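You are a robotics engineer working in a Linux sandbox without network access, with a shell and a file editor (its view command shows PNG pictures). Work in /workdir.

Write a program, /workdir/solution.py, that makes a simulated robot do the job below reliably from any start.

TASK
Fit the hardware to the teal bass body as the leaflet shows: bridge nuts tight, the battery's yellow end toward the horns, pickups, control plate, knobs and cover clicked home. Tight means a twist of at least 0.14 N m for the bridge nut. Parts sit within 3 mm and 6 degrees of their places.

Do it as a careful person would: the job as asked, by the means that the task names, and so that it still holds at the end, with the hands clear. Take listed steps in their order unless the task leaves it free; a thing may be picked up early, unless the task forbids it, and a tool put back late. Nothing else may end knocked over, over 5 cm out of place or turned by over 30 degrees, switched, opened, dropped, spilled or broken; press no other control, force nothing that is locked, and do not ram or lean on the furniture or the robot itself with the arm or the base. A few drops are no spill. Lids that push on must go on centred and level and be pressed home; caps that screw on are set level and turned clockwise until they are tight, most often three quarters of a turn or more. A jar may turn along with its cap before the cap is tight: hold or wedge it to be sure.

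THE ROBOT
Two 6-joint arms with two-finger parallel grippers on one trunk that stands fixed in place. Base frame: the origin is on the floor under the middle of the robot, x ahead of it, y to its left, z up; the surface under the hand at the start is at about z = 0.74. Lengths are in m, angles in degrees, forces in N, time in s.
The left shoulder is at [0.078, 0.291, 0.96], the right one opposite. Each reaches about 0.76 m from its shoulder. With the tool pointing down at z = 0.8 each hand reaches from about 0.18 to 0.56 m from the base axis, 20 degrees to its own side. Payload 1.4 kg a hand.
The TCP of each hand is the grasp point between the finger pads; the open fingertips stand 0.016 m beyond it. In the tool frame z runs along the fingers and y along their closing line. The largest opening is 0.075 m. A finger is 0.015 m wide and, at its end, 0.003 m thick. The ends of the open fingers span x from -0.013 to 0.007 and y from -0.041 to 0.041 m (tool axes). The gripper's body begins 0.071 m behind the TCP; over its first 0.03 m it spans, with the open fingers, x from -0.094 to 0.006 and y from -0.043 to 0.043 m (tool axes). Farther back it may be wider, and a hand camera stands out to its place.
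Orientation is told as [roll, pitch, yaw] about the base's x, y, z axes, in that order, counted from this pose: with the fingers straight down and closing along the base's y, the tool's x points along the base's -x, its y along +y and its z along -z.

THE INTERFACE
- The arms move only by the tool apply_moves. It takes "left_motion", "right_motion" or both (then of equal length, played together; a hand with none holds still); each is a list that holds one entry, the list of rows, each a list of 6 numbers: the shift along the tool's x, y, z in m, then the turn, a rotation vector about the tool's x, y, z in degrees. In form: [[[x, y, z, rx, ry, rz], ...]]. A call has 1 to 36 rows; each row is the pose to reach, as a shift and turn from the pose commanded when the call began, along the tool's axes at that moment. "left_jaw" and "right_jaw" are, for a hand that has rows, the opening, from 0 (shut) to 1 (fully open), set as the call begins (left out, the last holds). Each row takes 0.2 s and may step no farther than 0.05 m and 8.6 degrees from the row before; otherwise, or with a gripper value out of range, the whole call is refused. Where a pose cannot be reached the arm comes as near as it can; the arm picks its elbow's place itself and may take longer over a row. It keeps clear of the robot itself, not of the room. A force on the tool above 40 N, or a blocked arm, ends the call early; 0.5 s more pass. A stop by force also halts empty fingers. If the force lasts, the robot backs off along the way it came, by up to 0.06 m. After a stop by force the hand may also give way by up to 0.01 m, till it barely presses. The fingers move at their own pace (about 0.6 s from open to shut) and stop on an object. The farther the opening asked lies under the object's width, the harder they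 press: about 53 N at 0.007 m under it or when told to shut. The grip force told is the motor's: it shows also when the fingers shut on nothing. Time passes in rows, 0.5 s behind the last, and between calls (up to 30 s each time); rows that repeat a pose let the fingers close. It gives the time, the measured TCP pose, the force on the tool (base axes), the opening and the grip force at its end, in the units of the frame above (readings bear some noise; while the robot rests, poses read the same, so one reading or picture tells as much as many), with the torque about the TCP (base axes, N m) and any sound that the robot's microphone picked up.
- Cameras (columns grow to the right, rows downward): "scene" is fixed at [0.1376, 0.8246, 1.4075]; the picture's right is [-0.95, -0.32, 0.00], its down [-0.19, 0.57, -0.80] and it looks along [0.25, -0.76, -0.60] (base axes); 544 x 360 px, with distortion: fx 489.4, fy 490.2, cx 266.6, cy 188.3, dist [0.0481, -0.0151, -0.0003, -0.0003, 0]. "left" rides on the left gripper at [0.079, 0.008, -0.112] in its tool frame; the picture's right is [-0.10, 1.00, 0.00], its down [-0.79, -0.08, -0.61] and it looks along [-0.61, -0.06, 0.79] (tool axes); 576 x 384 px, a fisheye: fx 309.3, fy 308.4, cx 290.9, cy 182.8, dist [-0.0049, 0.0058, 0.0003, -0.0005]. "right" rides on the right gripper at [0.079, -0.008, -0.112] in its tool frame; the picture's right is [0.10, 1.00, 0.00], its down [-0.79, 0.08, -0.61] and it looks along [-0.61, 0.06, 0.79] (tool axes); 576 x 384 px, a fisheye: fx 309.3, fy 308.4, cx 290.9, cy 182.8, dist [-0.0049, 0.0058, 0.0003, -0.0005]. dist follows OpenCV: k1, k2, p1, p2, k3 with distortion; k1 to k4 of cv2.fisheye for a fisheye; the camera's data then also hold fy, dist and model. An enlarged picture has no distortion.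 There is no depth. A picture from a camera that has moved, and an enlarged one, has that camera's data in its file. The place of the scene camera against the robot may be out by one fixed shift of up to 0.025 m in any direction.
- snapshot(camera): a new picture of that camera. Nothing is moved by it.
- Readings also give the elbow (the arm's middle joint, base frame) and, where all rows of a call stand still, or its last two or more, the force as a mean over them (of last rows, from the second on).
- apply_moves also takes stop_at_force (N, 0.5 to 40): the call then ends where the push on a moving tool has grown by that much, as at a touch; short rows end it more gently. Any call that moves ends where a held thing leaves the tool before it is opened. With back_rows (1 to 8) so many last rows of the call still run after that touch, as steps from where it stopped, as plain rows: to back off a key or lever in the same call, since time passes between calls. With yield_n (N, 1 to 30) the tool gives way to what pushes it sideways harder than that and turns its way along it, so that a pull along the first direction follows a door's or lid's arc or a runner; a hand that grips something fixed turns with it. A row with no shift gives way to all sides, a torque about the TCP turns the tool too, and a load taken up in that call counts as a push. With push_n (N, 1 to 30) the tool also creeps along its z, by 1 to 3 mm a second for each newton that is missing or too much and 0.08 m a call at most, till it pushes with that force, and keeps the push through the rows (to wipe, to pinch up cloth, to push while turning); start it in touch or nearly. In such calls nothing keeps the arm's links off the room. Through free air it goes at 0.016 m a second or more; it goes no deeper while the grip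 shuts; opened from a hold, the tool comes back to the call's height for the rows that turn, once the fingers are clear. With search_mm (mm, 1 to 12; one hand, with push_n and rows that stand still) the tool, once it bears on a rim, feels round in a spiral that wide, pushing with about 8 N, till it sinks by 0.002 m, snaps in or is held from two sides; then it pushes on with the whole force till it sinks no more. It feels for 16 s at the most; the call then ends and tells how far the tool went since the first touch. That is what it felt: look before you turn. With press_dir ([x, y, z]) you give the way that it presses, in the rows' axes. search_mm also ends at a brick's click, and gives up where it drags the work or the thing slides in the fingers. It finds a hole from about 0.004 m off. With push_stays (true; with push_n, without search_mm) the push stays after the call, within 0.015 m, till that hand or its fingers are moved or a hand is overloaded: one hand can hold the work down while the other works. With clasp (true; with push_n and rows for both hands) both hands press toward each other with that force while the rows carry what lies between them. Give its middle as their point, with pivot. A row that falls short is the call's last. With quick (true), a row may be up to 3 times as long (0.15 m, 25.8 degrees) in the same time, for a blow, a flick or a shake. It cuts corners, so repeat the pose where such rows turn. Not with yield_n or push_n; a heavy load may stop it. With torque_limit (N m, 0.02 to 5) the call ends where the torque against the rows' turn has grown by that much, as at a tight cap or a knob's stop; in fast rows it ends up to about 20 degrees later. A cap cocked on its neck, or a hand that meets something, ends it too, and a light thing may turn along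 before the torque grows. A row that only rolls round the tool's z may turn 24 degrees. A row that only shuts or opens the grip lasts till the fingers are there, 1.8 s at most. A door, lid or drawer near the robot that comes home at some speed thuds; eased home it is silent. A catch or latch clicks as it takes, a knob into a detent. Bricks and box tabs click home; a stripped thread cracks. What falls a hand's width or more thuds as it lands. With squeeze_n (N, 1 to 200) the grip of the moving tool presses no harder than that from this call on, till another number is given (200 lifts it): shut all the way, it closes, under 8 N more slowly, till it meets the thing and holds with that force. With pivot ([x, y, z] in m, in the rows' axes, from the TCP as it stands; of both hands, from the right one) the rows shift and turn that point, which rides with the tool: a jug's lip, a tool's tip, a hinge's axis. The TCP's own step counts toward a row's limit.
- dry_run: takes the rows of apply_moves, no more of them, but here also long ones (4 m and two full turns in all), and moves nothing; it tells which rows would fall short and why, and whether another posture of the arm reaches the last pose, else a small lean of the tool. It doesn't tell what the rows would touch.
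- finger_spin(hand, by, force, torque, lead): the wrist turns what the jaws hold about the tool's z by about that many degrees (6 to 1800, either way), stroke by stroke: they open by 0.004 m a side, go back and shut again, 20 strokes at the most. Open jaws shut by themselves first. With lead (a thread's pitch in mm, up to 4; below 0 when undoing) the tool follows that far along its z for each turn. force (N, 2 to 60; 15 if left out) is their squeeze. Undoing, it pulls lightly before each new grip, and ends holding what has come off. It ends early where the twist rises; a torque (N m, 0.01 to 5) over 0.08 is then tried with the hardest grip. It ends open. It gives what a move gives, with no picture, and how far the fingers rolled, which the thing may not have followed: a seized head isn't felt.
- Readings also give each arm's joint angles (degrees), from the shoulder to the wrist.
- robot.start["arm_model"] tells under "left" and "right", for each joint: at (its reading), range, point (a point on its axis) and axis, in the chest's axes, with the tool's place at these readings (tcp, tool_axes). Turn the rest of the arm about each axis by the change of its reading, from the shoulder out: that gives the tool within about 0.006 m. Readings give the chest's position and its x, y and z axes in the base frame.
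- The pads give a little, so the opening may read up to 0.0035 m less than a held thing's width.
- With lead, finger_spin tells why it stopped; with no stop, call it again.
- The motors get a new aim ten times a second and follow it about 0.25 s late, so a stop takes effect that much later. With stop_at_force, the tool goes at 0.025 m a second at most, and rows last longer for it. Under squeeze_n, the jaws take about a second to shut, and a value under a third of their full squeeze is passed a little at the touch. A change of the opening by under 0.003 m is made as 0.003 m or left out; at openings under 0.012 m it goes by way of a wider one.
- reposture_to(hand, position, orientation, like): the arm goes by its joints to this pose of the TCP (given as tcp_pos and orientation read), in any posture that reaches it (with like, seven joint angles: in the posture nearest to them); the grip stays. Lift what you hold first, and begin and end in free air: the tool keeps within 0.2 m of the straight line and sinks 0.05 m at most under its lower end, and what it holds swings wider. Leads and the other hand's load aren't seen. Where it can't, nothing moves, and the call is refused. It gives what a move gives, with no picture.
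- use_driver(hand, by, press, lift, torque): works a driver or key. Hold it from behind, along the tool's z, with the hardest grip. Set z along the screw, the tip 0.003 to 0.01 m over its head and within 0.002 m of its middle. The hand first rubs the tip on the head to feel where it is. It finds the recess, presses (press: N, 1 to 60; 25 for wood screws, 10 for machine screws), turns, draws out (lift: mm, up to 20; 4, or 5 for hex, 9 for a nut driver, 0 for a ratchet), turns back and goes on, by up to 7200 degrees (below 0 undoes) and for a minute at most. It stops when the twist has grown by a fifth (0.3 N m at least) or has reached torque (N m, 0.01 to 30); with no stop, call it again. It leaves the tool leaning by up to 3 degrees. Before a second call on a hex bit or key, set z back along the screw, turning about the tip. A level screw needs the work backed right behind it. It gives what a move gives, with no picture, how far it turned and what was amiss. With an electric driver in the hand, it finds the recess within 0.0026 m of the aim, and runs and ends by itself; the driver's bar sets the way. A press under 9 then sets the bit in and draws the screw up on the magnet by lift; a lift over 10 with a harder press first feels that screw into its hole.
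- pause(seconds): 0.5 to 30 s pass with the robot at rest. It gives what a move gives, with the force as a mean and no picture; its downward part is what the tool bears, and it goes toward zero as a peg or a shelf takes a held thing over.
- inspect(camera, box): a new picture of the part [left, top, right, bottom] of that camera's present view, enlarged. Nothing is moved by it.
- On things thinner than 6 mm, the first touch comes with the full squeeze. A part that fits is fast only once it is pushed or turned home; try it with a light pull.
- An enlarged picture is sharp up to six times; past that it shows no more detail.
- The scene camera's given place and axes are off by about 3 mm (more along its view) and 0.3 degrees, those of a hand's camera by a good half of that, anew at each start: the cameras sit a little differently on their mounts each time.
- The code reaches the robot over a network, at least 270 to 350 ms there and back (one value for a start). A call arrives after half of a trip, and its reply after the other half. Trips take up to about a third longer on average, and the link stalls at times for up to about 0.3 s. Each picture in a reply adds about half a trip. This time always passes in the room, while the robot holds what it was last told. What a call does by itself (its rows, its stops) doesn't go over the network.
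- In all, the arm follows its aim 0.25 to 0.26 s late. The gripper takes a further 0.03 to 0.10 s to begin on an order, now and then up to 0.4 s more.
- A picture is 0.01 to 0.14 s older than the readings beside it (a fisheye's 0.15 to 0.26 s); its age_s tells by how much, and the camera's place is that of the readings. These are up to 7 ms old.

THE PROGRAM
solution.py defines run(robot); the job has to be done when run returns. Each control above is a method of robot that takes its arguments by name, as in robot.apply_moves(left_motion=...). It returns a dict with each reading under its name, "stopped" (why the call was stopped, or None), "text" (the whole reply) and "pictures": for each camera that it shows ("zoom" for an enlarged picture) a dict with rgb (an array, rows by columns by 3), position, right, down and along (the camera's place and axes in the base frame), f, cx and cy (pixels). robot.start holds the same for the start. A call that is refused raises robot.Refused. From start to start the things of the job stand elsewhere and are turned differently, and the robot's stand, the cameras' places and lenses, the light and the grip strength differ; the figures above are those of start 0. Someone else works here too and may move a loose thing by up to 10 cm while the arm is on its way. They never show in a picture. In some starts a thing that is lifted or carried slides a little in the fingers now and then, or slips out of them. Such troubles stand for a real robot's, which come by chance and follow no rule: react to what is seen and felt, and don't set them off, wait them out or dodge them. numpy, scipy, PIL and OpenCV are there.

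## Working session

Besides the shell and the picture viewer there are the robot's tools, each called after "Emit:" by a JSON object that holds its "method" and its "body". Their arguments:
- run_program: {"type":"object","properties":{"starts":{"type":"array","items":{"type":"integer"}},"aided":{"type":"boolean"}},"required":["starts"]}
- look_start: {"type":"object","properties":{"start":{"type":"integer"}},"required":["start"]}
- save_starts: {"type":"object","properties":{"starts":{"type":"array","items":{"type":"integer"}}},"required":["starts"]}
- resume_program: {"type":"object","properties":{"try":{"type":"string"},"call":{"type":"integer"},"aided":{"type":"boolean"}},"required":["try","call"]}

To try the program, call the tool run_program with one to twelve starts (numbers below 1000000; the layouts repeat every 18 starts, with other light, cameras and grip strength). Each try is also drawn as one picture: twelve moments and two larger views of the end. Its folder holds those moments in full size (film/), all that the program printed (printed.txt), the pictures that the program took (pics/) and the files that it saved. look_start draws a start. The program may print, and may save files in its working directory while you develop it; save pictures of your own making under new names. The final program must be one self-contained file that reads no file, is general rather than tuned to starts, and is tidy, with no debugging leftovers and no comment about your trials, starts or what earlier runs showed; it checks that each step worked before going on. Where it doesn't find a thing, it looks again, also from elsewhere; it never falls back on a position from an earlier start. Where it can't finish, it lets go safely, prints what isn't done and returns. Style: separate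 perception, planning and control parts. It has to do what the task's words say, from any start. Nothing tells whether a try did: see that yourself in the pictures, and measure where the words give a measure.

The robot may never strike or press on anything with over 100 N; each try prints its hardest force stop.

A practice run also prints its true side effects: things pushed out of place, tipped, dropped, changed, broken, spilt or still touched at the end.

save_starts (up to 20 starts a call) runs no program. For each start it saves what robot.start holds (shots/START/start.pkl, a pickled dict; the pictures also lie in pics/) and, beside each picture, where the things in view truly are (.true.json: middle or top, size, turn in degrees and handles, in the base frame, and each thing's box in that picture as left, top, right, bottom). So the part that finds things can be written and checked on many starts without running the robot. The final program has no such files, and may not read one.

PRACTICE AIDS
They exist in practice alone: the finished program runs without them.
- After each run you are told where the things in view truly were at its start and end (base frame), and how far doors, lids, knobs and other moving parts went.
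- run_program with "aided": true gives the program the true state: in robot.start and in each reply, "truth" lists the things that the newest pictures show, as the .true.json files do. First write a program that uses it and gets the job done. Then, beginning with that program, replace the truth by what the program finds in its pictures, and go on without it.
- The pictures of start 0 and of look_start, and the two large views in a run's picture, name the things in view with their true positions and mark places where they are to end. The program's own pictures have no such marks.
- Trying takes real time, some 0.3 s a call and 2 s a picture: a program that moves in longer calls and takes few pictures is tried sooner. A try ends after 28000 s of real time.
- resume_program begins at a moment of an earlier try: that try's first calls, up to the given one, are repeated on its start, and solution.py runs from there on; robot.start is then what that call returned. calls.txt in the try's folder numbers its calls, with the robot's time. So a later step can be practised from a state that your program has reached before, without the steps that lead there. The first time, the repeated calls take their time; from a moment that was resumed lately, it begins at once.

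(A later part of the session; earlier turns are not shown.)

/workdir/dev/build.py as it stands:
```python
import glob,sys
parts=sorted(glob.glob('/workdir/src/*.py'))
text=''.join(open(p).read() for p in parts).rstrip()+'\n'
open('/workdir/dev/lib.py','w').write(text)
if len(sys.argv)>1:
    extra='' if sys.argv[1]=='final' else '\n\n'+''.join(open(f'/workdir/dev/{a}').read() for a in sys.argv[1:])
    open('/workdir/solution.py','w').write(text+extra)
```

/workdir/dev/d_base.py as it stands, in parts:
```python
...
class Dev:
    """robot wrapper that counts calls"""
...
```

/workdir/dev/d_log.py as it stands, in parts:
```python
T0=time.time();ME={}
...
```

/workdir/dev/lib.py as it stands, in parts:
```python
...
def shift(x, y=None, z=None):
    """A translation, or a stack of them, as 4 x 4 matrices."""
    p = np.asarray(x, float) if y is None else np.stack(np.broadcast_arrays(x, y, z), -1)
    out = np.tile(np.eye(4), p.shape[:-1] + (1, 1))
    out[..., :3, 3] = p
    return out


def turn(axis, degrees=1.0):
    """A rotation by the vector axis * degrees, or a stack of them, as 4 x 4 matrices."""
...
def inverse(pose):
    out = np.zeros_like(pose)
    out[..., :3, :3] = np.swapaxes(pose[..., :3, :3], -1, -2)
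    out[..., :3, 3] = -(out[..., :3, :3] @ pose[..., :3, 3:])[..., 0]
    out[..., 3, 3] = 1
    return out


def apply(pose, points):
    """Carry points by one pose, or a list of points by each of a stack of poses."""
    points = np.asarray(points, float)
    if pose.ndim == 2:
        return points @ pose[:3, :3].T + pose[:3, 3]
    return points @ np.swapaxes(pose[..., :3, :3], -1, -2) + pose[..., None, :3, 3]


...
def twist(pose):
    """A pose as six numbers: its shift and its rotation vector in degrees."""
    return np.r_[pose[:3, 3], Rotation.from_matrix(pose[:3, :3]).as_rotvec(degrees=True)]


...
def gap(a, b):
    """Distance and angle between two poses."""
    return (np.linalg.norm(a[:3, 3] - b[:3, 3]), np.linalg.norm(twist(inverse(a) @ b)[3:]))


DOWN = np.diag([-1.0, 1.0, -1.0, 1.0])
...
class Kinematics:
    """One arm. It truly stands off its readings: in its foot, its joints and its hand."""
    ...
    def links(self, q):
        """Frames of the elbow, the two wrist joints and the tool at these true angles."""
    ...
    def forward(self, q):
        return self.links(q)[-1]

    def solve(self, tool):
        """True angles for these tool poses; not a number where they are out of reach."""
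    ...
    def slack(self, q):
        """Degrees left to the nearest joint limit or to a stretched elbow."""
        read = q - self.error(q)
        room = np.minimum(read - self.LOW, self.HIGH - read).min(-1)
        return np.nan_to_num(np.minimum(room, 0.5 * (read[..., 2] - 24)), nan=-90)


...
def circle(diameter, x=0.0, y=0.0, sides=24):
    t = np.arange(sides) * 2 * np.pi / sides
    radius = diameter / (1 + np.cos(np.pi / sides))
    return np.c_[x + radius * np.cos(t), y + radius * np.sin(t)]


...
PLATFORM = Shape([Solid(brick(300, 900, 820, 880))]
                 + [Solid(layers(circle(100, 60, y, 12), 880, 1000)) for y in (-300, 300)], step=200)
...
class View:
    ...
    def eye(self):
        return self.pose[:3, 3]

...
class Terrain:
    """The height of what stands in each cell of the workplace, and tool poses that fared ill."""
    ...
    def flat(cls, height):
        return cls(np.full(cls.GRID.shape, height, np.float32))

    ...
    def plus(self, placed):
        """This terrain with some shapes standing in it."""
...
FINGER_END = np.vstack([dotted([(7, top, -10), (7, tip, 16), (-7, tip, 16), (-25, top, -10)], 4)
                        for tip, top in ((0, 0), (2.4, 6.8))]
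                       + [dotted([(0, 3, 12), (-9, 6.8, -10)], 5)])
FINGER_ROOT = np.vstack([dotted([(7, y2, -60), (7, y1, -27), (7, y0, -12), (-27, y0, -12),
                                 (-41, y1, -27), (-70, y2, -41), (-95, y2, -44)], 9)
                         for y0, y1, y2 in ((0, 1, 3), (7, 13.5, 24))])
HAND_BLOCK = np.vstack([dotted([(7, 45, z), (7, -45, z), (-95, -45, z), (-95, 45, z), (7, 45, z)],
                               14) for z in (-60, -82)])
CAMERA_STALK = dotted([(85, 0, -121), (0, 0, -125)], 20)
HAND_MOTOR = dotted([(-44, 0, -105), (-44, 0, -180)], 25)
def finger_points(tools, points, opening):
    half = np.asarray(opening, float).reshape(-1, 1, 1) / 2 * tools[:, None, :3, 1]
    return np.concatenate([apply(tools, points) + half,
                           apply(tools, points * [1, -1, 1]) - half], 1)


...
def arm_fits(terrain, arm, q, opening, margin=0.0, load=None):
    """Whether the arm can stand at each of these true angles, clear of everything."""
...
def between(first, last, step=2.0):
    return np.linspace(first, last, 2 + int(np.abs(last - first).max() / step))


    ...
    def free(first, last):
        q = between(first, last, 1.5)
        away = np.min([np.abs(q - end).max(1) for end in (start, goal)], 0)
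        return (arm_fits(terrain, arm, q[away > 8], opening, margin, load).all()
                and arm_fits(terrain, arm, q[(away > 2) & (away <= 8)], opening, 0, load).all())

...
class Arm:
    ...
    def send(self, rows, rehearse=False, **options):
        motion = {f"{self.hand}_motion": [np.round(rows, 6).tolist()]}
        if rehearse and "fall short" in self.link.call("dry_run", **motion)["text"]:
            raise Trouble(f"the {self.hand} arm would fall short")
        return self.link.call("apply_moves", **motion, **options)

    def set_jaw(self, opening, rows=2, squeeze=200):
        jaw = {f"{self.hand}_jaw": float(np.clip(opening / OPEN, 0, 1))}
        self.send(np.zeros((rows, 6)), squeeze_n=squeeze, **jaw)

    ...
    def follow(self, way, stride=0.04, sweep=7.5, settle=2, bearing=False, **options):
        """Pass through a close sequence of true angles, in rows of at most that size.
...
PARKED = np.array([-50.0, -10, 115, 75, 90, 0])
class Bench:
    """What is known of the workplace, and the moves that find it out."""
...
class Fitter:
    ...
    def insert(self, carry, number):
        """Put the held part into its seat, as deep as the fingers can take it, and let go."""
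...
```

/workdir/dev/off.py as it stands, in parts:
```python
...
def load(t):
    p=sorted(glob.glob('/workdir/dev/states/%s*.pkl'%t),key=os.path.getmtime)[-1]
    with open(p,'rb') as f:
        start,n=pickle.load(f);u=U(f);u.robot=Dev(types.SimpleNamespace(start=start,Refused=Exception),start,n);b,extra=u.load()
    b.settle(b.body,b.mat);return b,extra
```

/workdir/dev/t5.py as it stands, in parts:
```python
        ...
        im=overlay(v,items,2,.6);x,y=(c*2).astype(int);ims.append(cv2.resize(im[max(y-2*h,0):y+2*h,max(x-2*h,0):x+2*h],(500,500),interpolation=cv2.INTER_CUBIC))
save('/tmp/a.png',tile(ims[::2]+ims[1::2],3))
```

```bash
cd /workdir && cat src/57_spot.py src/56_recognise.py
```

```text
# ======================================================================================
# Perception: what lies on the mat and the table
# ======================================================================================

def disc(diameter):
    return cv2.getStructuringElement(cv2.MORPH_ELLIPSE, (diameter, diameter))


def tidy(mask, closing, opening):
    """A mask with its gaps and holes filled and its thin streaks taken off."""
    mask = cv2.morphologyEx(mask.astype(np.uint8), cv2.MORPH_CLOSE, disc(closing))
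    for outline in cv2.findContours(mask, cv2.RETR_EXTERNAL, cv2.CHAIN_APPROX_SIMPLE)[0]:
        if cv2.contourArea(outline) < 6000:
            cv2.fillPoly(mask, [outline], 1)
    return cv2.morphologyEx(mask, cv2.MORPH_OPEN, disc(opening))


def silhouettes(view, placed, grown):
    """The pixels that these shapes cover, grown by so many m."""
    mask = np.zeros(view.rgb.shape[:2], np.uint8)
    for shape, pose in placed:
        for solid in shape.solids:
            corners = apply(pose, solid.corners)
            if shape.reach > 0.1:
                corners = np.vstack([apply(pose, np.linspace(a, b, 30)) for a, b, *_ in solid.creases])
            corners = corners[angle(corners - view.eye, view.pose[:3, 2]) < 75]
            if len(corners):
                hull = cv2.convexHull(view.project(corners).clip(-3000, 3000).astype(np.int32))
                rim = 2 * (grown + solid.radius) * view.scale(corners.mean(0))
                cv2.fillPoly(mask, [hull], 1)
                cv2.polylines(mask, [hull], True, 1, int(np.clip(rim, 1, 60)))
    return mask


def within_mat(points):
    """How far these points of the mat's frame lie within its rim."""
    return np.minimum(0.2585 - np.abs(points[..., 0] - 0.1035), 0.3855 - np.abs(points[..., 1]))


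def coloured(warm, green):
    """Where these tones are yellow, and where they are blue."""
    return (green > 0.2) & (warm > 0.55), (green < -0.07) & (warm < -0.3)


class Ground:
    """A view spread over the mat and the table beside it, in cells of the mat's frame."""

    CELL = 0.001
    PLACES = np.stack(np.mgrid[-0.21:0.44:CELL, -0.62:0.62:CELL, 0:1], -1)[:, :, 0].astype("f")

    def __init__(self, view, mat, body):
        self.view, self.mat, self.level = view, mat, MAT_TOP
        eye = apply(inverse(mat), view.eye)
        reach = min(0.45, 1.8 * eye[2])
        near = np.linalg.norm(self.PLACES[::4, ::4] - eye, axis=2) < reach
        rows, columns = (np.flatnonzero(near.any(k)) * 4 for k in (1, 0))
        local = self.PLACES[rows[0]:rows[-1] + 1, columns[0]:columns[-1] + 1]
        self.corner, self.points = local[0, 0], apply(mat, local)
        self.pixels = view.project(self.points)
        covered = silhouettes(view, [(LEAFLET, mat), (PLATFORM, np.eye(4))], 0.008)
        for height in (0, -20, -40):
            outline = view.project(apply(body, layers(BODY_OUTLINE, height) * MM))
            outline = [outline.clip(-3000, 3000).astype(np.int32)]
            cv2.fillPoly(covered, outline, 1)
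            cv2.polylines(covered, outline, True, 1, int(0.018 * view.scale(body[:3, 3])))
        table = local[..., 0] + (local[..., 0] - eye[0]) * (MAT_TOP - TABLE_TOP) / eye[2] > -0.188
        self.shown = ((self.spread(view.clear() & (covered == 0)) > 0.99) & table
                      & ((self.pixels > 3) & (self.pixels < view.size - 4)).all(-1)
                      & (np.linalg.norm(local - eye, axis=2) < reach))
        self.sort_colours(within_mat(local))

    def sort_colours(self, inside):
        """Mark the cells by what they show; inside is how far each lies within the mat."""
        octave = int(np.clip(np.log2(self.view.focal[0] / 300), 0, 2))
        light, warm, green = tones(self.view, self.points, octave)
        slope = np.hypot(*np.gradient(light))
        grey = (np.abs(warm) < 0.13) & (np.abs(green) < 0.04)
        wood = (np.abs(warm - 0.45) < 0.2) & (green > 0.01) & (green < 0.14)
        light = light - self.usual(light, np.where(inside > 0, grey, wood) & self.shown)
        rim = (np.abs(inside) < 0.014) & (warm > 0) & (warm < 0.7) & (np.abs(green - 0.05) < 0.08)
        self.bare = (np.where(inside > 0, grey, wood) | rim) & (light > -1) & (light < 0.4)
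        self.yellow, self.blue = coloured(warm, green)
        hue = np.abs(green + 0.02 - 0.2 * warm)
        unlike = ((light < -0.45) | (light > 0.3) | (warm < -0.09)
                  | (inside < -0.008) & (warm < 0.24))
        self.pale = ((hue < 0.07) & (np.abs(warm) < 0.3) & unlike
                     | (hue < 0.1) & (warm < 0.8) & (light < -0.9)
                     | (slope > 0.07) & (inside > 0.008))
        self.pale &= (cv2.dilate(self.blue.astype(np.uint8), disc(5)) == 0) & ~self.yellow

    def spread(self, image):
        return sample(image.astype(np.float32), self.pixels)

    def behind(self, cells, points):
        """What these cells hold where the view sees the points."""
        eye = self.view.eye
        flat = eye + (points - eye) * (MAT_TOP - eye[2]) / (points[..., 2:] - eye[2])
        index = (apply(inverse(self.mat), flat) - self.corner)[..., 1::-1] / self.CELL
        return sample(np.pad(cells.astype(np.uint8), 1), index + 1) > 0

    @staticmethod
    def usual(light, plain):
        """The brightness of the bare ground about each cell."""
        if not plain.any():
            return light
        small, weight = light[::6, ::6], plain[::6, ::6].astype(np.float32)
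        usual = np.full_like(small, np.median(light[plain]))
        for width in (20, 10, 6):
            trust = weight * np.exp(-((small - usual) / 0.3) ** 2) + 1e-3
            usual += (cv2.GaussianBlur(trust * (small - usual) * weight, (0, 0), width)
                      / (cv2.GaussianBlur(trust, (0, 0), width) + 0.02))
        return cv2.resize(usual, light.shape[::-1])

    def without(self, known, grown):
        """The cells in view that none of the known parts covers."""
        covered = silhouettes(self.view, [(part.kind.shape, part.pose) for part in known], grown)
        return self.shown & (self.spread(covered) < 0.5)

    def blobs(self, known):
        """Patches that may be parts, other than the known ones; the largest come first."""
        free = self.without(known, 0.005)
        cut = cv2.dilate((~self.shown).astype(np.uint8), disc(5)) > 0
        found = []
        for colour, mask in (("blue", tidy(self.blue & free, 3, 11)),
                             ("yellow", tidy(self.yellow & free, 5, 7)),
                             ("pale", tidy(self.pale & free, 7, 9)),
                             ("broken", tidy(self.pale & free, 15, 11))):
            count, labels = cv2.connectedComponents(mask)
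            for own in (labels == k for k in range(1, count)):
                middle, sides, _ = cv2.minAreaRect(self.points[own][:, :2].astype(np.float32))
                ray = np.r_[middle, self.level] - self.view.eye
                found.append(Blob(colour, self.view.eye + ray * (1 + 0.008 / ray[2]), max(sides),
                                  cut[own].any()))
        return sorted((blob for blob in found if blob.kinds()), key=lambda blob: -blob.length)


class BodyTop(Ground):
    """A view spread over the top of the body, where a part may have come to lie."""

    def __init__(self, view, body):
        local = np.stack(np.mgrid[-0.22:0.22:self.CELL, -0.16:0.14:self.CELL, 0:1], -1)[:, :, 0]
        self.view, self.level, self.points = view, BODY_TOP, apply(body, local)
        self.pixels = view.project(self.points)
        top = np.zeros(local.shape[:2], np.uint8)
        for outline, value in ((BODY_OUTLINE, 1), (NECK_POCKET, 0), *((c, 0) for c in CAVITIES)):
            cells = (outline * MM - local[0, 0, :2]) / self.CELL
            cv2.fillPoly(top, [cells[:, ::-1].astype(np.int32)], value)
        covered = silhouettes(view, [(Shape([solid]), body) for solid in BODY.solids], 0.002)
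        self.shown = ((self.spread(view.clear() & (covered == 0)) > 0.99) & (top > 0)
                      & ((self.pixels > 3) & (self.pixels < view.size - 4)).all(-1))
        self.yellow, self.blue = coloured(*tones(view, self.points)[1:])
        self.pale = (self.spread(teal(view)) < 0.5) & ~self.yellow & ~self.blue


@dataclass(eq=False)
class Blob:
    """A patch of one sort in a view; it may be cut off by what hides the rest."""
    sort: str
    point: np.ndarray
    length: float
    cut: bool

    SIZES = {"blue": [(BATTERY, 14, 65)], "yellow": [(SADDLE, 7, 40)],
             "broken": [(COVER, 40, 200), (WIDE_PICKUP, 60, 260), (SLIM_PICKUP, 60, 260),
                        (BRIDGE, 60, 260), (PLATE, 60, 260)]}
    SIZES["pale"] = [(SADDLE, 12, 45), (NUT, 12, 70), (KNOB, 12, 70)] + SIZES["broken"]

    def kinds(self):
        """The sorts of hardware that could make such a patch."""
        return [kind for kind, low, high in self.SIZES[self.sort]
                if low * (0.6 if self.cut else 1) < self.length / MM < high]

    def span(self, kind):
        """How far from the patch's middle such a part's middle may lie."""
        return np.clip(abs(self.length - 0.85 * kind.size) / 2 + 0.008, 0.008, 0.06)


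def carve(grounds, known, places):
    """How high unknown things stand at these places: the room that no view shows to be empty."""
    levels = TABLE_TOP + np.arange(3, 34, 3) * MM
    points = places[..., None, :] * [1, 1, 0] + levels[:, None] * Z
    taken = empty = False
    for ground in grounds:
        free = ground.without(known, 0.003)
        filled = cv2.morphologyEx((free & ~ground.bare).astype(np.uint8), cv2.MORPH_OPEN, disc(3))
        filled = cv2.morphologyEx(filled, cv2.MORPH_CLOSE, disc(7)) > 0
        taken = taken | ground.behind(free & filled, points)
        empty = empty | ground.behind(free & ~filled, points)
    return np.where(taken & ~empty, levels, 0).max(-1)
# ======================================================================================
# Perception: telling which part lies where, and how
# ======================================================================================

class EdgeMap:
    """A picture spread over a level, as the strength of its edges in twelve directions."""

    BINS = 12

    def __init__(self, view, centre, half, cell):
        self.view, self.centre, self.cell = view, centre, cell
        self.half = int(half / cell)
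        run = np.arange(-self.half, self.half + 1) * cell
        points = centre + np.stack(np.meshgrid(run, run, [0], indexing="ij"), -1)[:, :, 0]
        pixels = view.project(points)
        octave = int(np.clip(np.log2(1.5 * cell * view.scale(centre)), 0, 3))
        image = sample(view.smooth(octave), pixels)
        self.shown = (((pixels > 3) & (pixels < view.size - 4)).all(-1)
                      & (sample(view.clear().astype(np.float32), pixels) > 0.9))
        dx, dy = np.gradient(image, axis=(0, 1))
        xx, yy, xy = (dx * dx).mean(2), (dy * dy).mean(2), (dx * dy).mean(2)
        size, direction = np.sqrt(xx + yy), 0.5 * np.arctan2(2 * xy, xx - yy)
        strength = size ** 2 / (size ** 2 + (1.2 + 0.03 * image.mean(2)) ** 2)
        cells = np.stack(np.indices(size.shape)[::-1], -1)
        across = np.stack([np.sin(direction), np.cos(direction)], -1)
        strength *= self.shown & (size >= np.maximum(sample(size, cells + across),
                                                     sample(size, cells - across)))
        self.layers = []
        for k in range(self.BINS):
            layer = (strength * np.cos(direction - k * np.pi / self.BINS) ** 8).astype(np.float32)
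            for radius, share in ((3, 0.85), (3, 0.6)):
                layer = np.maximum(layer, share * cv2.dilate(layer, np.ones((radius, radius))))
            self.layers.append(np.where(self.shown, layer - 0.35, 0))
        self.layers = np.array(self.layers, np.float32)

    def best_shift(self, shape, pose, span):
        """The best score of the shape within so far of this pose, and the shift that has it."""
        eye = self.view.eye
        edges = shape.edges(apply(inverse(pose), eye))
        edges = edges[slice(None, None, max(1, len(edges.weight) // 90))]
        points = apply(pose, np.array([edges.points, edges.points + 1e-4 * edges.along]).reshape(-1, 3))
        flat = eye + (points - eye) * (self.centre[2] - eye[2]) / (points[:, 2:] - eye[2])
        flat, ahead = ((flat - self.centre)[:, :2] / self.cell + self.half).reshape(2, -1, 2)
        bins = np.round((heading(ahead - flat) + 90) / 180 * self.BINS).astype(int) % self.BINS
        steps, side = np.arange(-int(span / self.cell), int(span / self.cell) + 1), 2 * self.half + 1
        row, column = np.clip(np.round(flat).astype(int), steps[-1], side - 1 - steps[-1]).T
        windows = np.lib.stride_tricks.sliding_window_view(self.layers, (len(steps),) * 2, (1, 2))
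        score = np.tensordot(edges.weight / edges.weight.sum(),
                             windows[bins, row - steps[-1], column - steps[-1]], 1)
        i, j = np.unravel_index(score.argmax(), score.shape)
        return score[i, j], np.array([steps[i], steps[j], 0]) * self.cell


@cache
def attitudes(kind, leaning):
    """Ways in which a part can lie: on its faces or, if it may lean, also tipped from them."""
    ups = np.array(kind.faces)
    if leaning:
        tips = turn(Z, np.arange(0, 360, 90)) @ turn(X, 24)
        ups = np.vstack([ups] + [(swing(Z, up) @ tips)[:, :3, 2] for up in ups])
    if kind.round:
        tilts = np.arange(0, 181, 22.5) if leaning else angle(ups, Z)
        ups = turn(Y, np.unique(tilts))[:, :3, 2]
    step = np.clip(0.35 / kind.shape.reach, 5, 15)
    found = np.zeros((0, 4, 4))
    for pose in np.vstack([turn(Z, np.arange(0, 360, step)) @ swing(up, Z) for up in ups]):
        if (kind.turn_between(found, pose) > 3).all():
            found = np.concatenate([found, pose[None]])
    return found


def lay_down(kind, attitude, place):
    """The pose of a part that lies in this attitude with its middle over a point of the ground."""
    lowest = apply(attitude, kind.shape.hull - kind.middle)[:, 2].min()
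    return shift(place - lowest * Z) @ attitude @ shift(-kind.middle)


def grounded(kind, pose):
    """This pose, moved up or down onto the table, the mat or the body if it is that near to one."""
    drops = apply(pose, kind.shape.hull)[:, 2].min() - np.array([TABLE_TOP, MAT_TOP, BODY_TOP])
    drop = min(drops, key=abs)
    return shift(0, 0, -drop) @ pose if abs(drop) < 0.005 or drops[0] < 0 else pose


def scan_poses(maps, kind, choices, span, ground, count, apart):
    """The best of these attitudes, so many degrees apart, each as a pose for every edge map."""
    tries = []
    for attitude in choices:
        pose = lay_down(kind, attitude, ground * Z)
        middle, total, poses = apply(pose, kind.middle), 0.0, []
        for edges in maps:
            ray = edges.centre - edges.view.eye
            aimed = shift(edges.centre + ray * (middle[2] - edges.centre[2]) / ray[2] - middle) @ pose
            score, move = edges.best_shift(kind.shape, aimed, span)
            total += score / len(maps)
            poses.append(shift(move) @ aimed)
        tries.append((total, poses))
    best = []
    for _, poses in sorted(tries, key=lambda entry: -entry[0]):
        if all(kind.turn_between(poses[0], other[0]) > apart for other in best):
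            best.append(poses)
        if len(best) == count:
            break
    return best


def fit_views(kind, poses, views, prior, blockers):
    """Fit a part to views whose places are each a little off, from its pose in each of them.

    Returns the common pose, how sure that is, and each view's own fit.
    """
    pivot = np.mean([apply(pose, kind.middle) for pose in poses], 0)
    guess = shift(pivot) @ spin(poses[0]) @ shift(-kind.middle)
    play, degrees = np.linalg.inv(doubt(1.5, 0.3)), np.repeat([1, 180 / np.pi], 3)
    for spans in ((3, 2), (1.5, 1)):
        total, pull, centres = prior.copy(), np.zeros(6), []
        for view, start in zip(views, poses):
            fit = fit_shape(kind.shape, guess, [view], prior, spans, pivot, blockers, start)
            own = twist(shift(-pivot) @ fit.pose @ inverse(guess) @ shift(pivot)) / degrees
            damping = np.linalg.inv(np.eye(6) + fit.information @ play)
            total += damping @ fit.information
            pull += damping @ (fit.information + prior) @ own
            centres.append(apply(fit.pose, kind.middle))
        move = np.linalg.solve(total, pull) * degrees
        common = shift(pivot) @ untwist(move) @ shift(-pivot) @ guess
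        poses = [shift(centre) @ spin(common) @ shift(-kind.middle) for centre in centres]
    fits = [fit_shape(kind.shape, pose, [view], doubt(1, 0.7), (1, 0.8), apply(pose, kind.middle),
                      blockers) for view, pose in zip(views, poses)]
    return common, total, fits


def tones(view, points, octave=0):
    """Brightness, warmth and greenness (logarithms) with which these points show."""
    red, green, blue = np.moveaxis(np.log(sample(view.smooth(octave), view.project(points)) + 4),
                                   -1, 0)
    return (red + green + blue) / 3, red - blue, green - (red + blue) / 2


# The brightness against the ground, the warmth and the greenness that each material can show.
TONES = {"black": ((-3, -0.12), (-0.35, 0.8), (-0.07, 0.16)),
         "cream": ((-0.45, 1.2), (-0.2, 0.4), (0.005, 0.11)),
         "brass": ((-2, 1.5), (0.3, 3), (0.12, 1)), "yellow": ((-2, 1), (0.3, 3), (0.12, 1)),
         "blue": ((-2, 0.5), (-1.5, -0.25), (-0.35, -0.06)),
         "chrome": ((-1, 1.5), (-0.4, 0.8), (-0.1, 0.13)),
         "steel": ((-1, 1), (-0.35, 0.5), (-0.08, 0.08))}


def colour_match(view, kind, pose, blockers):
    """The share of a part's faces that show their material's colour, the worst counting most."""
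    points, owner = kind.shape.faces(apply(inverse(pose), view.eye))
    points = apply(pose, points)
    ring = apply(pose, kind.middle) + layers(circle(kind.size + 0.016), -0.01)
    shown, ring = view.shows(points, 3, blockers), ring[view.shows(ring, 3, blockers)]
    if shown.sum() < 8 or not len(ring):
        return 0.0
    light, warm, _ = tones(view, ring)
    seen = np.array(tones(view, points[shown])).T - [np.median(light + 0.6 * (warm < -0.3)), 0, 0]
    materials = np.array([solid.material for solid in kind.shape.solids])[owner[shown]]
    limits = np.array([TONES[material] for material in materials])
    right = ((seen > limits[..., 0]) & (seen < limits[..., 1])).all(1)
    return min((right[materials == m].sum() + 1) / ((materials == m).sum() + 1) for m in materials)


def markedness(view, kind, pose):
    """How plainly the top shows its marks: above zero if they are there, below if it is blank."""
    lines = MM * np.vstack([np.linspace(mark.points, np.roll(mark.points, 1, 0), 12).reshape(-1, 3)
                            for mark in kind.shape.marks])
    facing = unit(apply(inverse(pose), view.eye) - lines.mean(0))[2]
    if facing < 0.25:
        return 0.0
    half = np.ptp(kind.shape.hull, axis=0)[:2] / 2 - (1.5 + 0.5 / facing) * MM
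    grid = np.stack(np.meshgrid(*(np.arange(-h, h, 0.3 * MM) for h in half), lines[:1, 2],
                                indexing="ij"), -1)[:, :, 0]
    if view.shows(apply(pose, lines)).mean() < 0.9:
        return 0.0
    patch = np.log(sample(view.smooth(0), view.project(apply(pose, grid))) + 10)
    slope = np.gradient(cv2.GaussianBlur(patch, (0, 0), 1.2), axis=1)
    busy = ((slope - cv2.GaussianBlur(slope, (0, 0), 6)) ** 2).sum(2) + 1e-9
    near = cKDTree(lines).query(grid)[0] < MM
    ratio = busy[near].mean() / busy[~near & near.any(1)[:, None]].mean()
    return np.clip(np.log(ratio) - 0.8, -0.8, 1.2)


@dataclass(eq=False)
class Finding:
    """A part as some views show it. Evidence is the length of edge (m) that speaks for it."""
    kind: Kind
    pose: np.ndarray
    views: list
    poses: list
    support: float
    colour: float
    evidence: float
    sureness: float = np.inf

    @property
    def credible(self):
        return self.support > 0.45 and self.colour > 0.4 and self.evidence > 0.45 * self.kind.size

    @property
    def core(self):
        """Points well within the part."""
        return apply(self.pose, (self.kind.shape.skin + self.kind.middle) / 2)

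    def settle_alias(self):
        """Of the poses with the same outline, take the one that puts the marks where they are."""
        middle = self.kind.middle
        aliases = shift(middle) @ self.kind.aliases @ shift(-middle)
        if len(aliases) > 1:
            scores = np.array([sum(markedness(view, self.kind, pose @ alias)
                                   for view, pose in zip(self.views, self.poses))
                               for alias in aliases])
            best = np.argmax(scores + 0.1 * (np.arange(len(scores)) == 0))
            upright = aliases[:, 2, 2] * aliases[best, 2, 2] > 0
            self.sureness = scores[best] - scores[~upright].max()
            self.pose, self.poses = self.pose @ aliases[best], [p @ aliases[best] for p in self.poses]


def weigh(kind, poses, views, prior, terrain, top):
    """Fit a part, and judge the result; it should rest on the terrain, at that level at most."""
    blockers = [(terrain, np.eye(4), 0.0)]
    pose, _, fits = fit_views(kind, poses, views, prior, blockers)
    length = sum(fit.length for fit in fits)
    borne = sum(fit.length * fit.support for fit in fits)
    colour = max(colour_match(view, kind, fit.pose, blockers) for view, fit in zip(views, fits))
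    hull = apply(pose, kind.shape.hull)
    grounds = np.minimum(terrain.height(hull, 0.004), top)
    afloat = max((hull[:, 2] - grounds).min(), TABLE_TOP - hull[:, 2].min(), 0)
    likely = min(1, 0.3 + colour) / (1 + (afloat / 0.012) ** 4)
    return Finding(kind, pose, views, [fit.pose for fit in fits],
                   min(fit.support for fit in fits), colour,
                   likely * (borne - 0.3 * length) / len(views))


NUDGES = turn(np.array(list(product((-7, 0, 7), repeat=3))))


def recognise(kind, views, point, span, terrain):
    """The pose near a point in which a part of this kind best explains the views."""
    top = BODY_TOP if point[2] > BODY_TOP - 0.005 else MAT_TOP
    grounds = terrain.height(point + layers(circle(kind.size / 2 + 2 * span, sides=8), 0))
    grounds = np.minimum(grounds, top) if top == MAT_TOP else np.array([top])
    ground, even = (grounds.min() + grounds.max()) / 2, grounds.min() > top - 0.002
    maps = [EdgeMap(view, view.ground(view.project(point), ground + 0.012),
                    span + 0.62 * kind.size + 0.01, max(0.55 * MM, kind.size / 110))
            for view in views]

    def best_of(choices, count, apart, rotation):
        prior = doubt((10, 10, 3 if even else 6), rotation)
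        return max((weigh(kind, poses, views, prior, terrain, top)
                    for poses in scan_poses(maps, kind, choices, span, ground, count, apart)),
                   key=lambda finding: finding.evidence)

    best = best_of(attitudes(kind, False), 4, 12, (1, 1, 8))
    if best.support < (0.5 if even else 0.72) and best.colour > 0.15:
        leaning = best_of(attitudes(kind, True), 5, 25, 12)
        nudged = best_of(NUDGES @ spin(leaning.pose), 3, 5, 6)
        best = max(best, leaning, nudged, key=lambda f: f.evidence * (1 if f is best else 0.9))
    best.settle_alias()
    return best
```

```bash
cd /workdir && cat dev/d_x6.py | head -50; head -c 3000 runs/037_start4/printed.txt; cat src/40_models.py
```

```text
def run(robot):
    b=Bench(Dev(robot));arm=b.arms['right'];K=arm.kinematics.ideal
    L=b.arms['left']
    L.follow(between(L.angles,PARKED))
    def dry(poses):
        rows=[twist(inverse(arm.read)@p).round(5).tolist() for p in poses]
        r=robot.dry_run(right_motion=[rows]);return r
    q=np.array([75,60,56,54,109,-102.])
    T=K.forward(q);print(T.round(3))
    up=K.solve(shift(0,0,.06)@T);print(up)
    mid=up.copy();mid[1]-=15
    r=arm.follow(np.vstack([between(arm.angles,mid),between(mid,up)]));print(brief(r),arm.joints)
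    r=dry([shift(0,0,-d)@T for d in np.arange(-.05,.05,.005)]);print(r['text'])
    for ax in (X,-X,Y,-Y):
        r=dry([shift(d*ax)@T for d in np.arange(0,.08,.005)]);print(ax,r['text'])
    for j in range(6):
      for s in (1,-1):
        r=dry([K.forward(q+s*d*np.eye(6)[j]) for d in np.arange(0,20,2)]);print(j,s,r['text'])
    r=arm.glide(shift(0,0,.015)@T,bearing=True);print(brief(r),arm.joints,arm.lead)
    T=shift(0,0,.015)@T
    p=apply(T,[0,0,.02])
    for f in (3,6):
        r=arm.bear_down(T,p,f);print(f,brief(r),arm.joints,arm.lead,r['time'])
    arm.relax()
    # a joint limit
    qq=arm.angles.copy();qq[5]=-130
    r=arm.follow(between(arm.angles,qq),bearing=True);print(r['text'],[k for k in r if not k.startswith(('left_','right_'))],arm.joints)
    r=arm.rest(3);print(brief(r),arm.joints)
    r=arm.send([[0,0,0,0,0,3]]*3);print(brief(r),arm.joints)
    r=arm.send([[0,0,0,0,0,-3]]*3);print(brief(r),arm.joints)
[[ 0.93 -0.06  0.36  0.29]
 [-0.1  -0.99  0.07  0.2 ]
 [ 0.35 -0.1  -0.93  0.83]
 [ 0.    0.    0.    1.  ]]
[  75.     57.6    46.82   65.58  109.   -102.  ]
 [  75.47   57.95   47.1    64.98  109.25 -101.88]
every row is in reach
[1. 0. 0.] every row is in reach
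[-1. -0. -0.] right hand would fall short: row 5, 6, 7, 8, 9, 10, 11, 12, 13, 14, 15, 16 (row 5: the arm would meet the robot's body; short by 0.006 m and 0.0 degrees; no clear posture reaches the last pose from here; it does with the tool turned by [2.0, 30.0, 3.0] degrees about the base axes)
[0. 1. 0.] right hand would fall short: row 9, 10, 11, 12, 13, 14, 15, 16 (row 9: the arm can't take that pose from this posture; short by 0.005 m and 0.0 degrees; no clear posture reaches the last pose from here; it does with the tool turned by [14.0, -1.0, 5.0] degrees about the base axes)
[-0. -1. -0.] every row is in reach
0 1 right hand would fall short: row 2, 3, 4, 5, 6, 7, 8, 9, 10 (row 2: the arm would meet the robot's body; short by 0.004 m and 0.0 degrees; no clear posture reaches the last pose from here)
0 -1 every row is in reach
1 1 right hand would fall short: row 7, 8, 9, 10 (row 7: the arm would meet the robot's body; short by 0.018 m and 2.0 degrees; no clear posture reaches the last pose from here; it does with the tool turned by [1.0, 15.0, -3.0] degrees about the base axes)
1 -1 every row is in reach
2 1 right hand would fall short: row 6, 7, 8, 9, 10 (row 6: the arm would meet the robot's body; short by 0.016 m and 2.0 degrees; no clear posture reaches the last pose from here; it does with the tool turned by [-10.0, 10.0, -5.0] degrees about the base axes)
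2 -1 every row is in reach
3 1 every row is in reach
3 -1 every row is in reach
4 1 every row is in reach
4 -1 right hand would fall short: row 6, 7, 8, 9, 10 (row 6: the arm would meet the robot's body; short by 0.007 m and 2.0 degrees; no clear posture reaches the last pose from here; it does with the tool turned by [1.0, 15.0, 2.0] degrees about the base axes)
5 1 every row is in reach
5 -1 every row is in reach
 [  74.95   58.85   54.58   56.62  108.91 -102.23] [-0.13  0.64 -0.14 -0.21 -0.11  0.05]
3  [  74.82   59.96   55.17   57.23  107.19 -101.92] [ 0.12  0.65 -0.13  0.44 -0.18  0.15] 19.6
6  [  74.93   60.74   55.     58.31  106.28 -101.73] [ 0.23  1.01  0.7   0.23 -0.99  0.04] 21.6
time: 24.5
left_tcp_pos: [0.1763, 0.4393, 0.9735]
left_orientation: [-0.2, -0.4, 50.1]
left_force: [0.5, 0.0, 0.5]
left_ft_torque: [-0.03, -0.01, 0.02]
left_width: 0.0749
left_grasp_force: 0.1
left_joint angles: [-50.3, -10.6, 0.0, 115.6, 74.6, 89.8, -0.2]
left_elbow: [0.0419, 0.2779, 1.2202]
right_tcp_pos: [0.2859, 0.1993, 0.8214]
right_orientation: [2.7, 18.2, -168.8]
right_force: [-2.8, -15.6, 1.3]
right_ft_torque: [0.09, -0.05, -0.09]
right_width: 0.0749
right_grasp_force: 0.0
right_joint angles: [74.8, 61.1, 0.0, 53.7, 59.3, 107.5, -116.9]
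right_elbow: [0.1261, -0.058, 1.0879]
right hand out of reach, approached as far as the arm c# ======================================================================================
# Models: the hand, the bass body and its hardware
# ======================================================================================

TIP = 0.016
OPEN = 0.075

# Sections of a finger (mm): tool z, far and near edge along x, inner and outer face along y.
FINGER_SECTIONS = [(15, -6.9, 7.2, 0.1, 2.35), (-10.6, -25.2, 7.2, 0.1, 6.8),
                   (-27, -41.2, 7.2, 1.5, 13.5), (-43, -70.4, 2.3, 3.1, 23.9),
                   (-62, -95, 7, 3.1, 26)]


def finger_shape(side, sections):
    return Shape([Solid([(x, side * y, z) for z, far, near, inner, outer in pair
                         for x in (far, near) for y in (inner, outer)], "black")
                  for pair in zip(sections, sections[1:])], step=1.5, creases=0)


FINGERS = {side: finger_shape(side, FINGER_SECTIONS) for side in (1, -1)}
FINGER_ENDS = {side: finger_shape(side, FINGER_SECTIONS[:3]) for side in (1, -1)}
RAILS = Shape([Solid(brick(104, 90, -100, -61, x=-44), "black")], step=50)


def hand_solids(opening):
    """What a hand's own camera sees of it, in the tool's frame."""
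    return [(FINGERS[s], shift(0, s * opening / 2, 0)) for s in (1, -1)] + [(RAILS, np.eye(4))]


def spline(points, parts=4):
    points, count = np.array(points, float), len(points)
    run = np.r_[0, np.cumsum(np.linalg.norm(np.diff(points, axis=0), axis=1) ** 0.5)]
    at = np.interp(np.linspace(0, count - 1, parts * (count - 1) + 1), np.arange(count), run)
    return CubicSpline(run, points)(at)


# The body's frame has its origin in the top face and x toward the horns.
BODY_HEIGHT, BODY_FILLET = 0.040, 4.7
BODY_OUTLINE = spline([
    (152.4, 27.7), (146.1, 34.6), (136.7, 42.6), (136.3, 59.2), (149.7, 71.5), (170.5, 80.3),
    (190.5, 87.9), (194.1, 95), (184.1, 103.6), (159.9, 107.3), (125.2, 105.9), (90.5, 99),
    (55.1, 93.9), (19.9, 99.4), (-15.3, 111.2), (-50.3, 123.6), (-89.9, 127), (-124.6, 120.1),
    (-157.6, 97.5), (-181.6, 63.4), (-194, 19.5), (-197.4, -25), (-192.8, -64.2),
    (-175.4, -96.6), (-147.6, -120.7), (-99.8, -132.8), (-60.6, -129.8), (-20.7, -117.9),
    (19.2, -102.9), (54.9, -96.2), (90.3, -101), (119.9, -103.3), (146.9, -99.1),
    (157.3, -90.4), (150.2, -79.8), (135.6, -68.5), (123.7, -54.6), (128.3, -39.4),
    (141.5, -31.9), (152.4, -30.7)])
NECK_POCKET = np.array([(150, 27.9), (87.5, 27.9), (84.5, 24.9), (84.5, -24.9), (87.5, -27.9),
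                        (150, -27.9)])
CAVITIES = [rounded(37.2, 91.2, 3.4, -55.5), rounded(21.2, 91.2, 3.4, 24.5),
            rounded(109.2, 23.2, 4.3, -85.5, -100)]
STUDS, STUD_HEIGHT = [(-135.5, -54), (-135.5, 54)], 20.5
BOX, BOX_HEIGHT = (-75.5, 95), 8

BODY = Shape(
    [Solid(layers(circle(4.8, *stud, 12), 0, STUD_HEIGHT), "chrome") for stud in STUDS]
    + [Solid(brick(56.1, 24.7, 0, BOX_HEIGHT, 0, *BOX), "black")],
    [Mark(layers(cavity, 0), "black") for cavity in CAVITIES]
    + [Mark(layers(BODY_OUTLINE, -BODY_FILLET), "teal", 0.5, closed=False, fillet=BODY_FILLET),
       Mark(layers(NECK_POCKET, 0), weight=0.5, closed=False),
       Mark(layers(rounded(50.5, 19.1, 0, *BOX), BOX_HEIGHT), "black")], step=2.5)
BODY_BLOCK = Shape([Solid(layers(BODY_OUTLINE[::4] * 1.03, -40, 0))], step=50)


# The mat's frame has its origin in the top face, 159 mm behind the front edge, and x toward
# the leaflet. The platform is the robot's own, in the base frame.
TABLE_TOP, MAT_TOP = 0.74, 0.752
BODY_TOP = MAT_TOP + BODY_HEIGHT
MAT = Shape([Solid(brick(525, 779, -12, 0, x=103.5))], step=6, creases=1)
LEAFLET = Shape([Solid([(x, y, z) for x, z in ((171.4, 0), (325.5, 272.5), (360, 0))
                        for y in (-211, 211)])], step=6, creases=1)
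MAT_LINES = Shape(LEAFLET.solids, [Mark(layers(rounded(517, 771, 0, 103.5), 0), "grey")], 6, 1)
SURROUNDINGS = Shape([Solid(brick(700, 500, -12, 70, x=100, y=side * 820)) for side in (1, -1)]
                     + [Solid(brick(500, 2000, -12, 270, x=630))], step=200)
PLATFORM = Shape([Solid(brick(300, 900, 820, 880))]
                 + [Solid(layers(circle(100, 60, y, 12), 880, 1000)) for y in (-300, 300)], step=200)
```

```bash
cd /workdir && cat > dev/d_x7.py <<'EOF'
import re
def run(robot):
    b=Bench(Dev(robot));rng=np.random.default_rng(1);out=[]
    arm=b.arms['left'];K=arm.kinematics.ideal
    R=b.arms['right'];R.follow(between(R.angles,PARKED))
    arm.send(np.zeros((3,6)));q0=arm.joints;T0=arm.read
    ground=Terrain.flat(.6).plus([(PLATFORM,np.eye(4))])
    t0=time.time()
    while len(out)<330 and time.time()-t0<900:
        if len(out)==200: arm.set_jaw(.025,4)
        O=turn(Z,rng.uniform(0,360))@turn(X,rng.uniform(-25,25))@turn(Y,rng.uniform(-55,35))@DOWN
        if len(out)%3==2:
            O=turn(Z,rng.uniform(-50,50))@turn(X,rng.uniform(-15,15))@turn(Y,rng.uniform(0,35))@DOWN
            p=np.array([rng.uniform(.165,.23),rng.uniform(-.15,.2),.9]);d=-Z
        else:
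            p=np.array([.36,rng.uniform(-.15,.2),rng.uniform(.755,.80)]);d=-X
        s=np.arange(0,.22,.002);Ts=shift(p+s[:,None]*d)@O;q=K.solve(Ts)
        fits=arm_fits(ground,K,q,.03);sl=K.slack(q)
        bad=np.flatnonzero(~fits&(sl>3))
        if not len(bad) or bad[0]<20 or bad[0]>len(s)-12 or (sl[bad[0]-20:bad[0]+11]<3).any(): continue
        k=bad[0];way=K.forward(np.linspace(q0,q[k-20],6)[1:])
        poses=list(way)+list(Ts[k-19:k+11])
        if max(gap(T0,x)[1] for x in poses)>165: continue
        try: r=robot.dry_run(left_motion=[[twist(inverse(T0)@x).round(5).tolist() for x in poses]])
        except robot.Refused as e: print(e);continue
        out.append((np.array(poses),r['text'],arm.opening,d))
        if len(out)<6: print(r['text'][:330])
    pickle.dump((out,robot.start['arm_model'],robot.start['chest position']),open('probe.pkl','wb'));print(len(out),time.time()-t0)
EOF
python3 dev/build.py d_base.py d_x7.py
```

```text
(no output)
```

Emit:
{"method": "run_program", "body": {"starts": [7], "aided": true}}

```text
start 7: the program ran to its end; ended at 139 s after 337 calls; force stops 0; side effects: none; picture: runs/039_start7/film.png
truly, at the start (base frame, m): bass body middle [0.343, -0.024, 0.782], turned -90.0 degrees; bass bridge middle [0.389, 0.278, 0.757], turned -6.0 degrees; string saddle middle [0.168, 0.158, 0.747], turned 90.0 degrees; string saddle middle [0.535, 0.273, 0.762], turned -147.0 degrees; string saddle middle [0.224, 0.387, 0.748], turned 48.0 degrees; string saddle middle [0.443, 0.245, 0.762], turned -90.0 degrees; bass battery middle [0.495, -0.303, 0.765], turned 43.0 degrees; wide pickup middle [0.263, -0.29, 0.768], turned -90.0 degrees; slim pickup middle [0.291, -0.366, 0.762], turned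 -24.0 degrees; bridge nut middle [0.444, 0.375, 0.751], turned -172.0 degrees; bridge nut middle [0.492, 0.301, 0.759], turned 168.0 degrees; control plate middle [0.36, -0.33, 0.77], turned -90.0 degrees; dome knob middle [0.548, -0.281, 0.761], turned 51.0 degrees; dome knob middle [0.561, -0.372, 0.761], turned 74.0 degrees; dome knob middle [0.402, -0.4, 0.761], turned -123.0 degrees; battery cover middle [0.502, -0.417, 0.758], turned 123.0 degrees
truly, at the end (base frame, m): bass body middle [0.343, -0.024, 0.782], turned -90.0 degrees; bass bridge middle [0.389, 0.278, 0.757], turned -6.0 degrees; string saddle middle [0.168, 0.158, 0.747], turned 90.0 degrees; string saddle middle [0.535, 0.273, 0.762], turned -147.0 degrees; string saddle middle [0.224, 0.387, 0.748], turned 48.0 degrees; string saddle middle [0.443, 0.245, 0.762], turned -90.0 degrees; bass battery middle [0.495, -0.303, 0.765], turned 43.0 degrees; wide pickup middle [0.263, -0.29, 0.768], turned -90.0 degrees; slim pickup middle [0.291, -0.366, 0.762], turned -24.0 degrees; bridge nut middle [0.444, 0.375, 0.751], turned -172.0 degrees; bridge nut middle [0.492, 0.301, 0.759], turned 168.0 degrees; control plate middle [0.36, -0.33, 0.77], turned -90.0 degrees; dome knob middle [0.548, -0.281, 0.761], turned 51.0 degrees; dome knob middle [0.561, -0.372, 0.761], turned 74.0 degrees; dome knob middle [0.402, -0.4, 0.761], turned -123.0 degrees; battery cover middle [0.502, -0.417, 0.758], turned 123.0 degrees
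left hand would fall short: row 15, 16, 17, 18, 19, 20, 21, 22, 23, 24, 25, 26, 27, 28, 29, 30, 31, 32, 33, 34, 35 (row 15: the arm would meet the robot's body; short by 0.004 m and 0.0 degrees; no clear posture reaches the last pose from here)
left hand would fall short: row 14, 15, 16, 17, 18, 19, 20, 21, 22, 23, 24, 25, 26, 27, 28, 29, 30, 31, 32, 33, 34, 35 (row 14: the arm would meet the robot's body; short by 0.003 m and 0.0 degrees; no clear posture reaches the last pose from here)
every row is in reach
left hand would fall short: row 18, 19, 20, 21, 22, 23, 24, 25, 26, 27, 28, 29, 30, 31, 32, 33, 34, 35 (row 18: the arm would meet the robot's body; short by 0.003 m and 0.0 degrees; no clear posture reaches the last pose from here)
left hand would fall short: row 29, 30, 31, 32, 33, 34, 35 (row 29: the arm would meet the robot's body; short by 0.003 m and 0.0 degrees; no clear posture reaches the last pose from here; it does with the tool turned by [-10.0, 9.0, -5.0] degrees about the base axes)
330 88.08152174949646
```

```bash
cd /workdir && python3 dev/build.py && cat > dev/kc1.py <<'EOF'
import sys;sys.path.insert(0,'/workdir/dev')
from st import *
import re
out,model,chest=pickle.load(open('/workdir/runs/039_start7/probe.pkl','rb'))
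K=Kinematics({'arm_model':model,'chest position':chest},'left')
def boxd(P):
    d=np.abs(P-[0,0,.85])-[.15,.45,.03]
    return np.linalg.norm(np.maximum(d,0),axis=-1)+np.minimum(d.max(-1),0)
C=[];free=[]
for poses,text,op,d in out:
    m=re.search(r"\(row (\d+): the arm would meet the robot's body; short by ([\d.]+) m and ([\d.]+)",text)
    if not m: 
        if 'every' in text: free.append((poses[-1],op,d))
        continue
    k=int(m[1])-1
    if k<6: continue
    C.append((shift(-d*float(m[2]))@poses[k],op,d,float(m[3])))
print(len(C),len(free))
if __name__=='__main__':
  rows=[]
  for T,op,d,deg in C+[(T,op,d,-1) for T,op,d in free]:
    q=K.solve(T);el,wr,pa,_=K.links(q)
    ds=dict(cam=boxd(apply(T,CAMERA_STALK[:1])).min()-.012,block=boxd(apply(T,HAND_BLOCK)).min(),motor=boxd(apply(T,HAND_MOTOR)).min()-.0285,root=boxd(finger_points(T[None],FINGER_ROOT,op)).min(),j5=boxd(apply(pa,np.array([(-0.065, 0, 0), (-0.03, 0, 0), (0, 0, -0.035)]))).min()-.03)
    w=min(ds,key=ds.get)
    P=np.vstack([HAND_BLOCK]);loc=P[boxd(apply(T,P)).argmin()]*1e3
    rows.append((w,deg<0,round(ds[w]*1e3),op,d[2],deg,{k:int(v*1e3) for k,v in ds.items()},loc))
  for w in ds:
    for f in (False,True):
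      for op in (.075,.025):
        print(w,'free' if f else 'contact',op,sorted(r[2] for r in rows if r[0]==w and r[1]==f and abs(r[3]-op)<.01))
EOF
cd dev && python3 kc1.py
```

```text
205 89
```

```bash
cd /workdir/dev && sed -i "s/^if __name__=='__main__':/if 'kc1' in sys.argv[0]:/" kc1.py && python3 kc1.py
```

```text
205 89
cam contact 0.075 [4, 7, 9, 10, 11, 11, 11, 11, 12, 12, 13, 13, 14, 14, 15, 15, 15, 16, 17, 17, 18, 18, 18, 18, 18, 19, 19, 19, 19, 19, 20, 21, 22, 22, 22, 22, 24, 25, 26, 27, 29, 34]
cam contact 0.025 [1, 7, 9, 11, 12, 13, 17, 17, 17, 18, 19, 19, 20, 20, 21, 21, 22, 23, 24, 26, 27, 29]
cam free 0.075 [-14, -13, -13, -12, -12, -12, -12, -12, -11, -11, -11, -11, -11, -10, -10, -10, -10, -9, -8, -7, -7, -7, -7, -6, -5, -4, -3, -3, -3, -3, -2, -2, -2, 1, 2, 2, 3, 4, 4, 6, 7, 8, 9]
cam free 0.025 [-14, -13, -13, -13, -13, -13, -13, -12, -12, -12, -12, -12, -12, -12, -11, -10, -9, -9, -9, -9, -9, -8, -7, -7, -7, -6, -6, -5, -4, -4, -1, -1, 0, 1, 1, 2, 2, 3, 5, 6, 10, 30]
block contact 0.075 [14, 15, 18, 19, 24, 29, 30]
block contact 0.025 [-1, -1, 4, 6, 6, 6, 6, 7, 7, 7, 7, 7, 7, 8, 8, 8, 8, 8, 8, 8, 8, 8, 9, 9, 9, 9, 9, 9, 9, 9, 9, 9, 9, 10, 10, 10, 10, 11, 11, 13, 14, 15, 16, 17, 17, 19]
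block free 0.075 []
block free 0.025 []
motor contact 0.075 [10, 22]
motor contact 0.025 []
motor free 0.075 [1, 5]
motor free 0.025 [3]
root contact 0.075 [-6, -4, -2, -1, 2, 2, 3, 5, 6, 6, 7, 7, 7, 8, 8, 8, 9, 10, 10, 10, 10, 10, 11, 12, 12, 12, 12, 13, 13, 13, 13, 13, 15, 15, 15, 15, 15, 15, 15, 15, 15, 15, 16, 16, 16, 16, 16, 16, 16, 16, 16, 16, 16, 17, 17, 17, 17, 18, 18, 18, 18, 19, 20, 20, 20, 20, 20, 21, 21, 21, 21, 22, 23, 25, 25, 25, 25, 26]
root contact 0.025 [-4, 0, 0, 12, 16, 23, 26]
root free 0.075 []
root free 0.025 []
j5 contact 0.075 []
j5 contact 0.025 [17]
j5 free 0.075 []
j5 free 0.025 [4]
```

```bash
cd /workdir/dev && cat > kc2.py <<'EOF'
from kc1 import *
g=np.stack(np.mgrid[-.16:.13:.002,-.12:.121:.002,-.26:.05:.002],-1).astype('f4')
ims=[]
for op in (.075,.025):
    D=np.full(g.shape[:3],1.,'f4')
    for T,o,*_ in C+free:
        if abs(o-op)<.01 or (op<.03 and o>.05):
            D=np.minimum(D,boxd(apply(T.astype('f4'),g.reshape(-1,3))).reshape(D.shape))
    solid=D>0
    pts=np.vstack([HAND_BLOCK,HAND_MOTOR,CAMERA_STALK,finger_points(np.eye(4)[None],np.vstack([FINGER_ROOT,FINGER_END]),op)[0]])
    row=[]
    for y in (0,.04,-.04,.06):
        j=int(round((y+.12)/.002));im=np.where(solid[:,j,:,None],[90,90,200],[255,255,255]).astype(np.uint8)
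        im=cv2.resize(im,None,fx=2,fy=2,interpolation=0)
        for p in pts: cv2.circle(im,(int((p[2]+.26)*1000),int((p[0]+.16)*1000)),1,(0,0,0),-1)
        cv2.putText(im,'y%d'%(y*1e3),(2,14),0,.5,(0,0,0));row.append(im)
    ims.append(np.hstack(row));row=[]
    for z in (-.04,-.06,-.08,-.11):
        j=int(round((z+.26)/.002));im=np.where(solid[:,:,j,None],[90,90,200],[255,255,255]).astype(np.uint8)
        im=cv2.resize(im,None,fx=2,fy=2,interpolation=0)
        for p in pts[np.abs(pts[:,2]-z)<.013]: cv2.circle(im,(int((p[1]+.12)*1000),int((p[0]+.16)*1000)),1,(0,0,0),-1)
        im=np.pad(im,((0,0),(0,ims[0].shape[1]//4-im.shape[1]),(0,0)));cv2.putText(im,'z%d'%(z*1e3),(2,14),0,.5,(0,0,0));row.append(im)
    ims.append(np.hstack(row))
cv2.imwrite('/tmp/a.png',np.vstack(ims))
EOF
python3 kc2.py
```

```text
205 89
```

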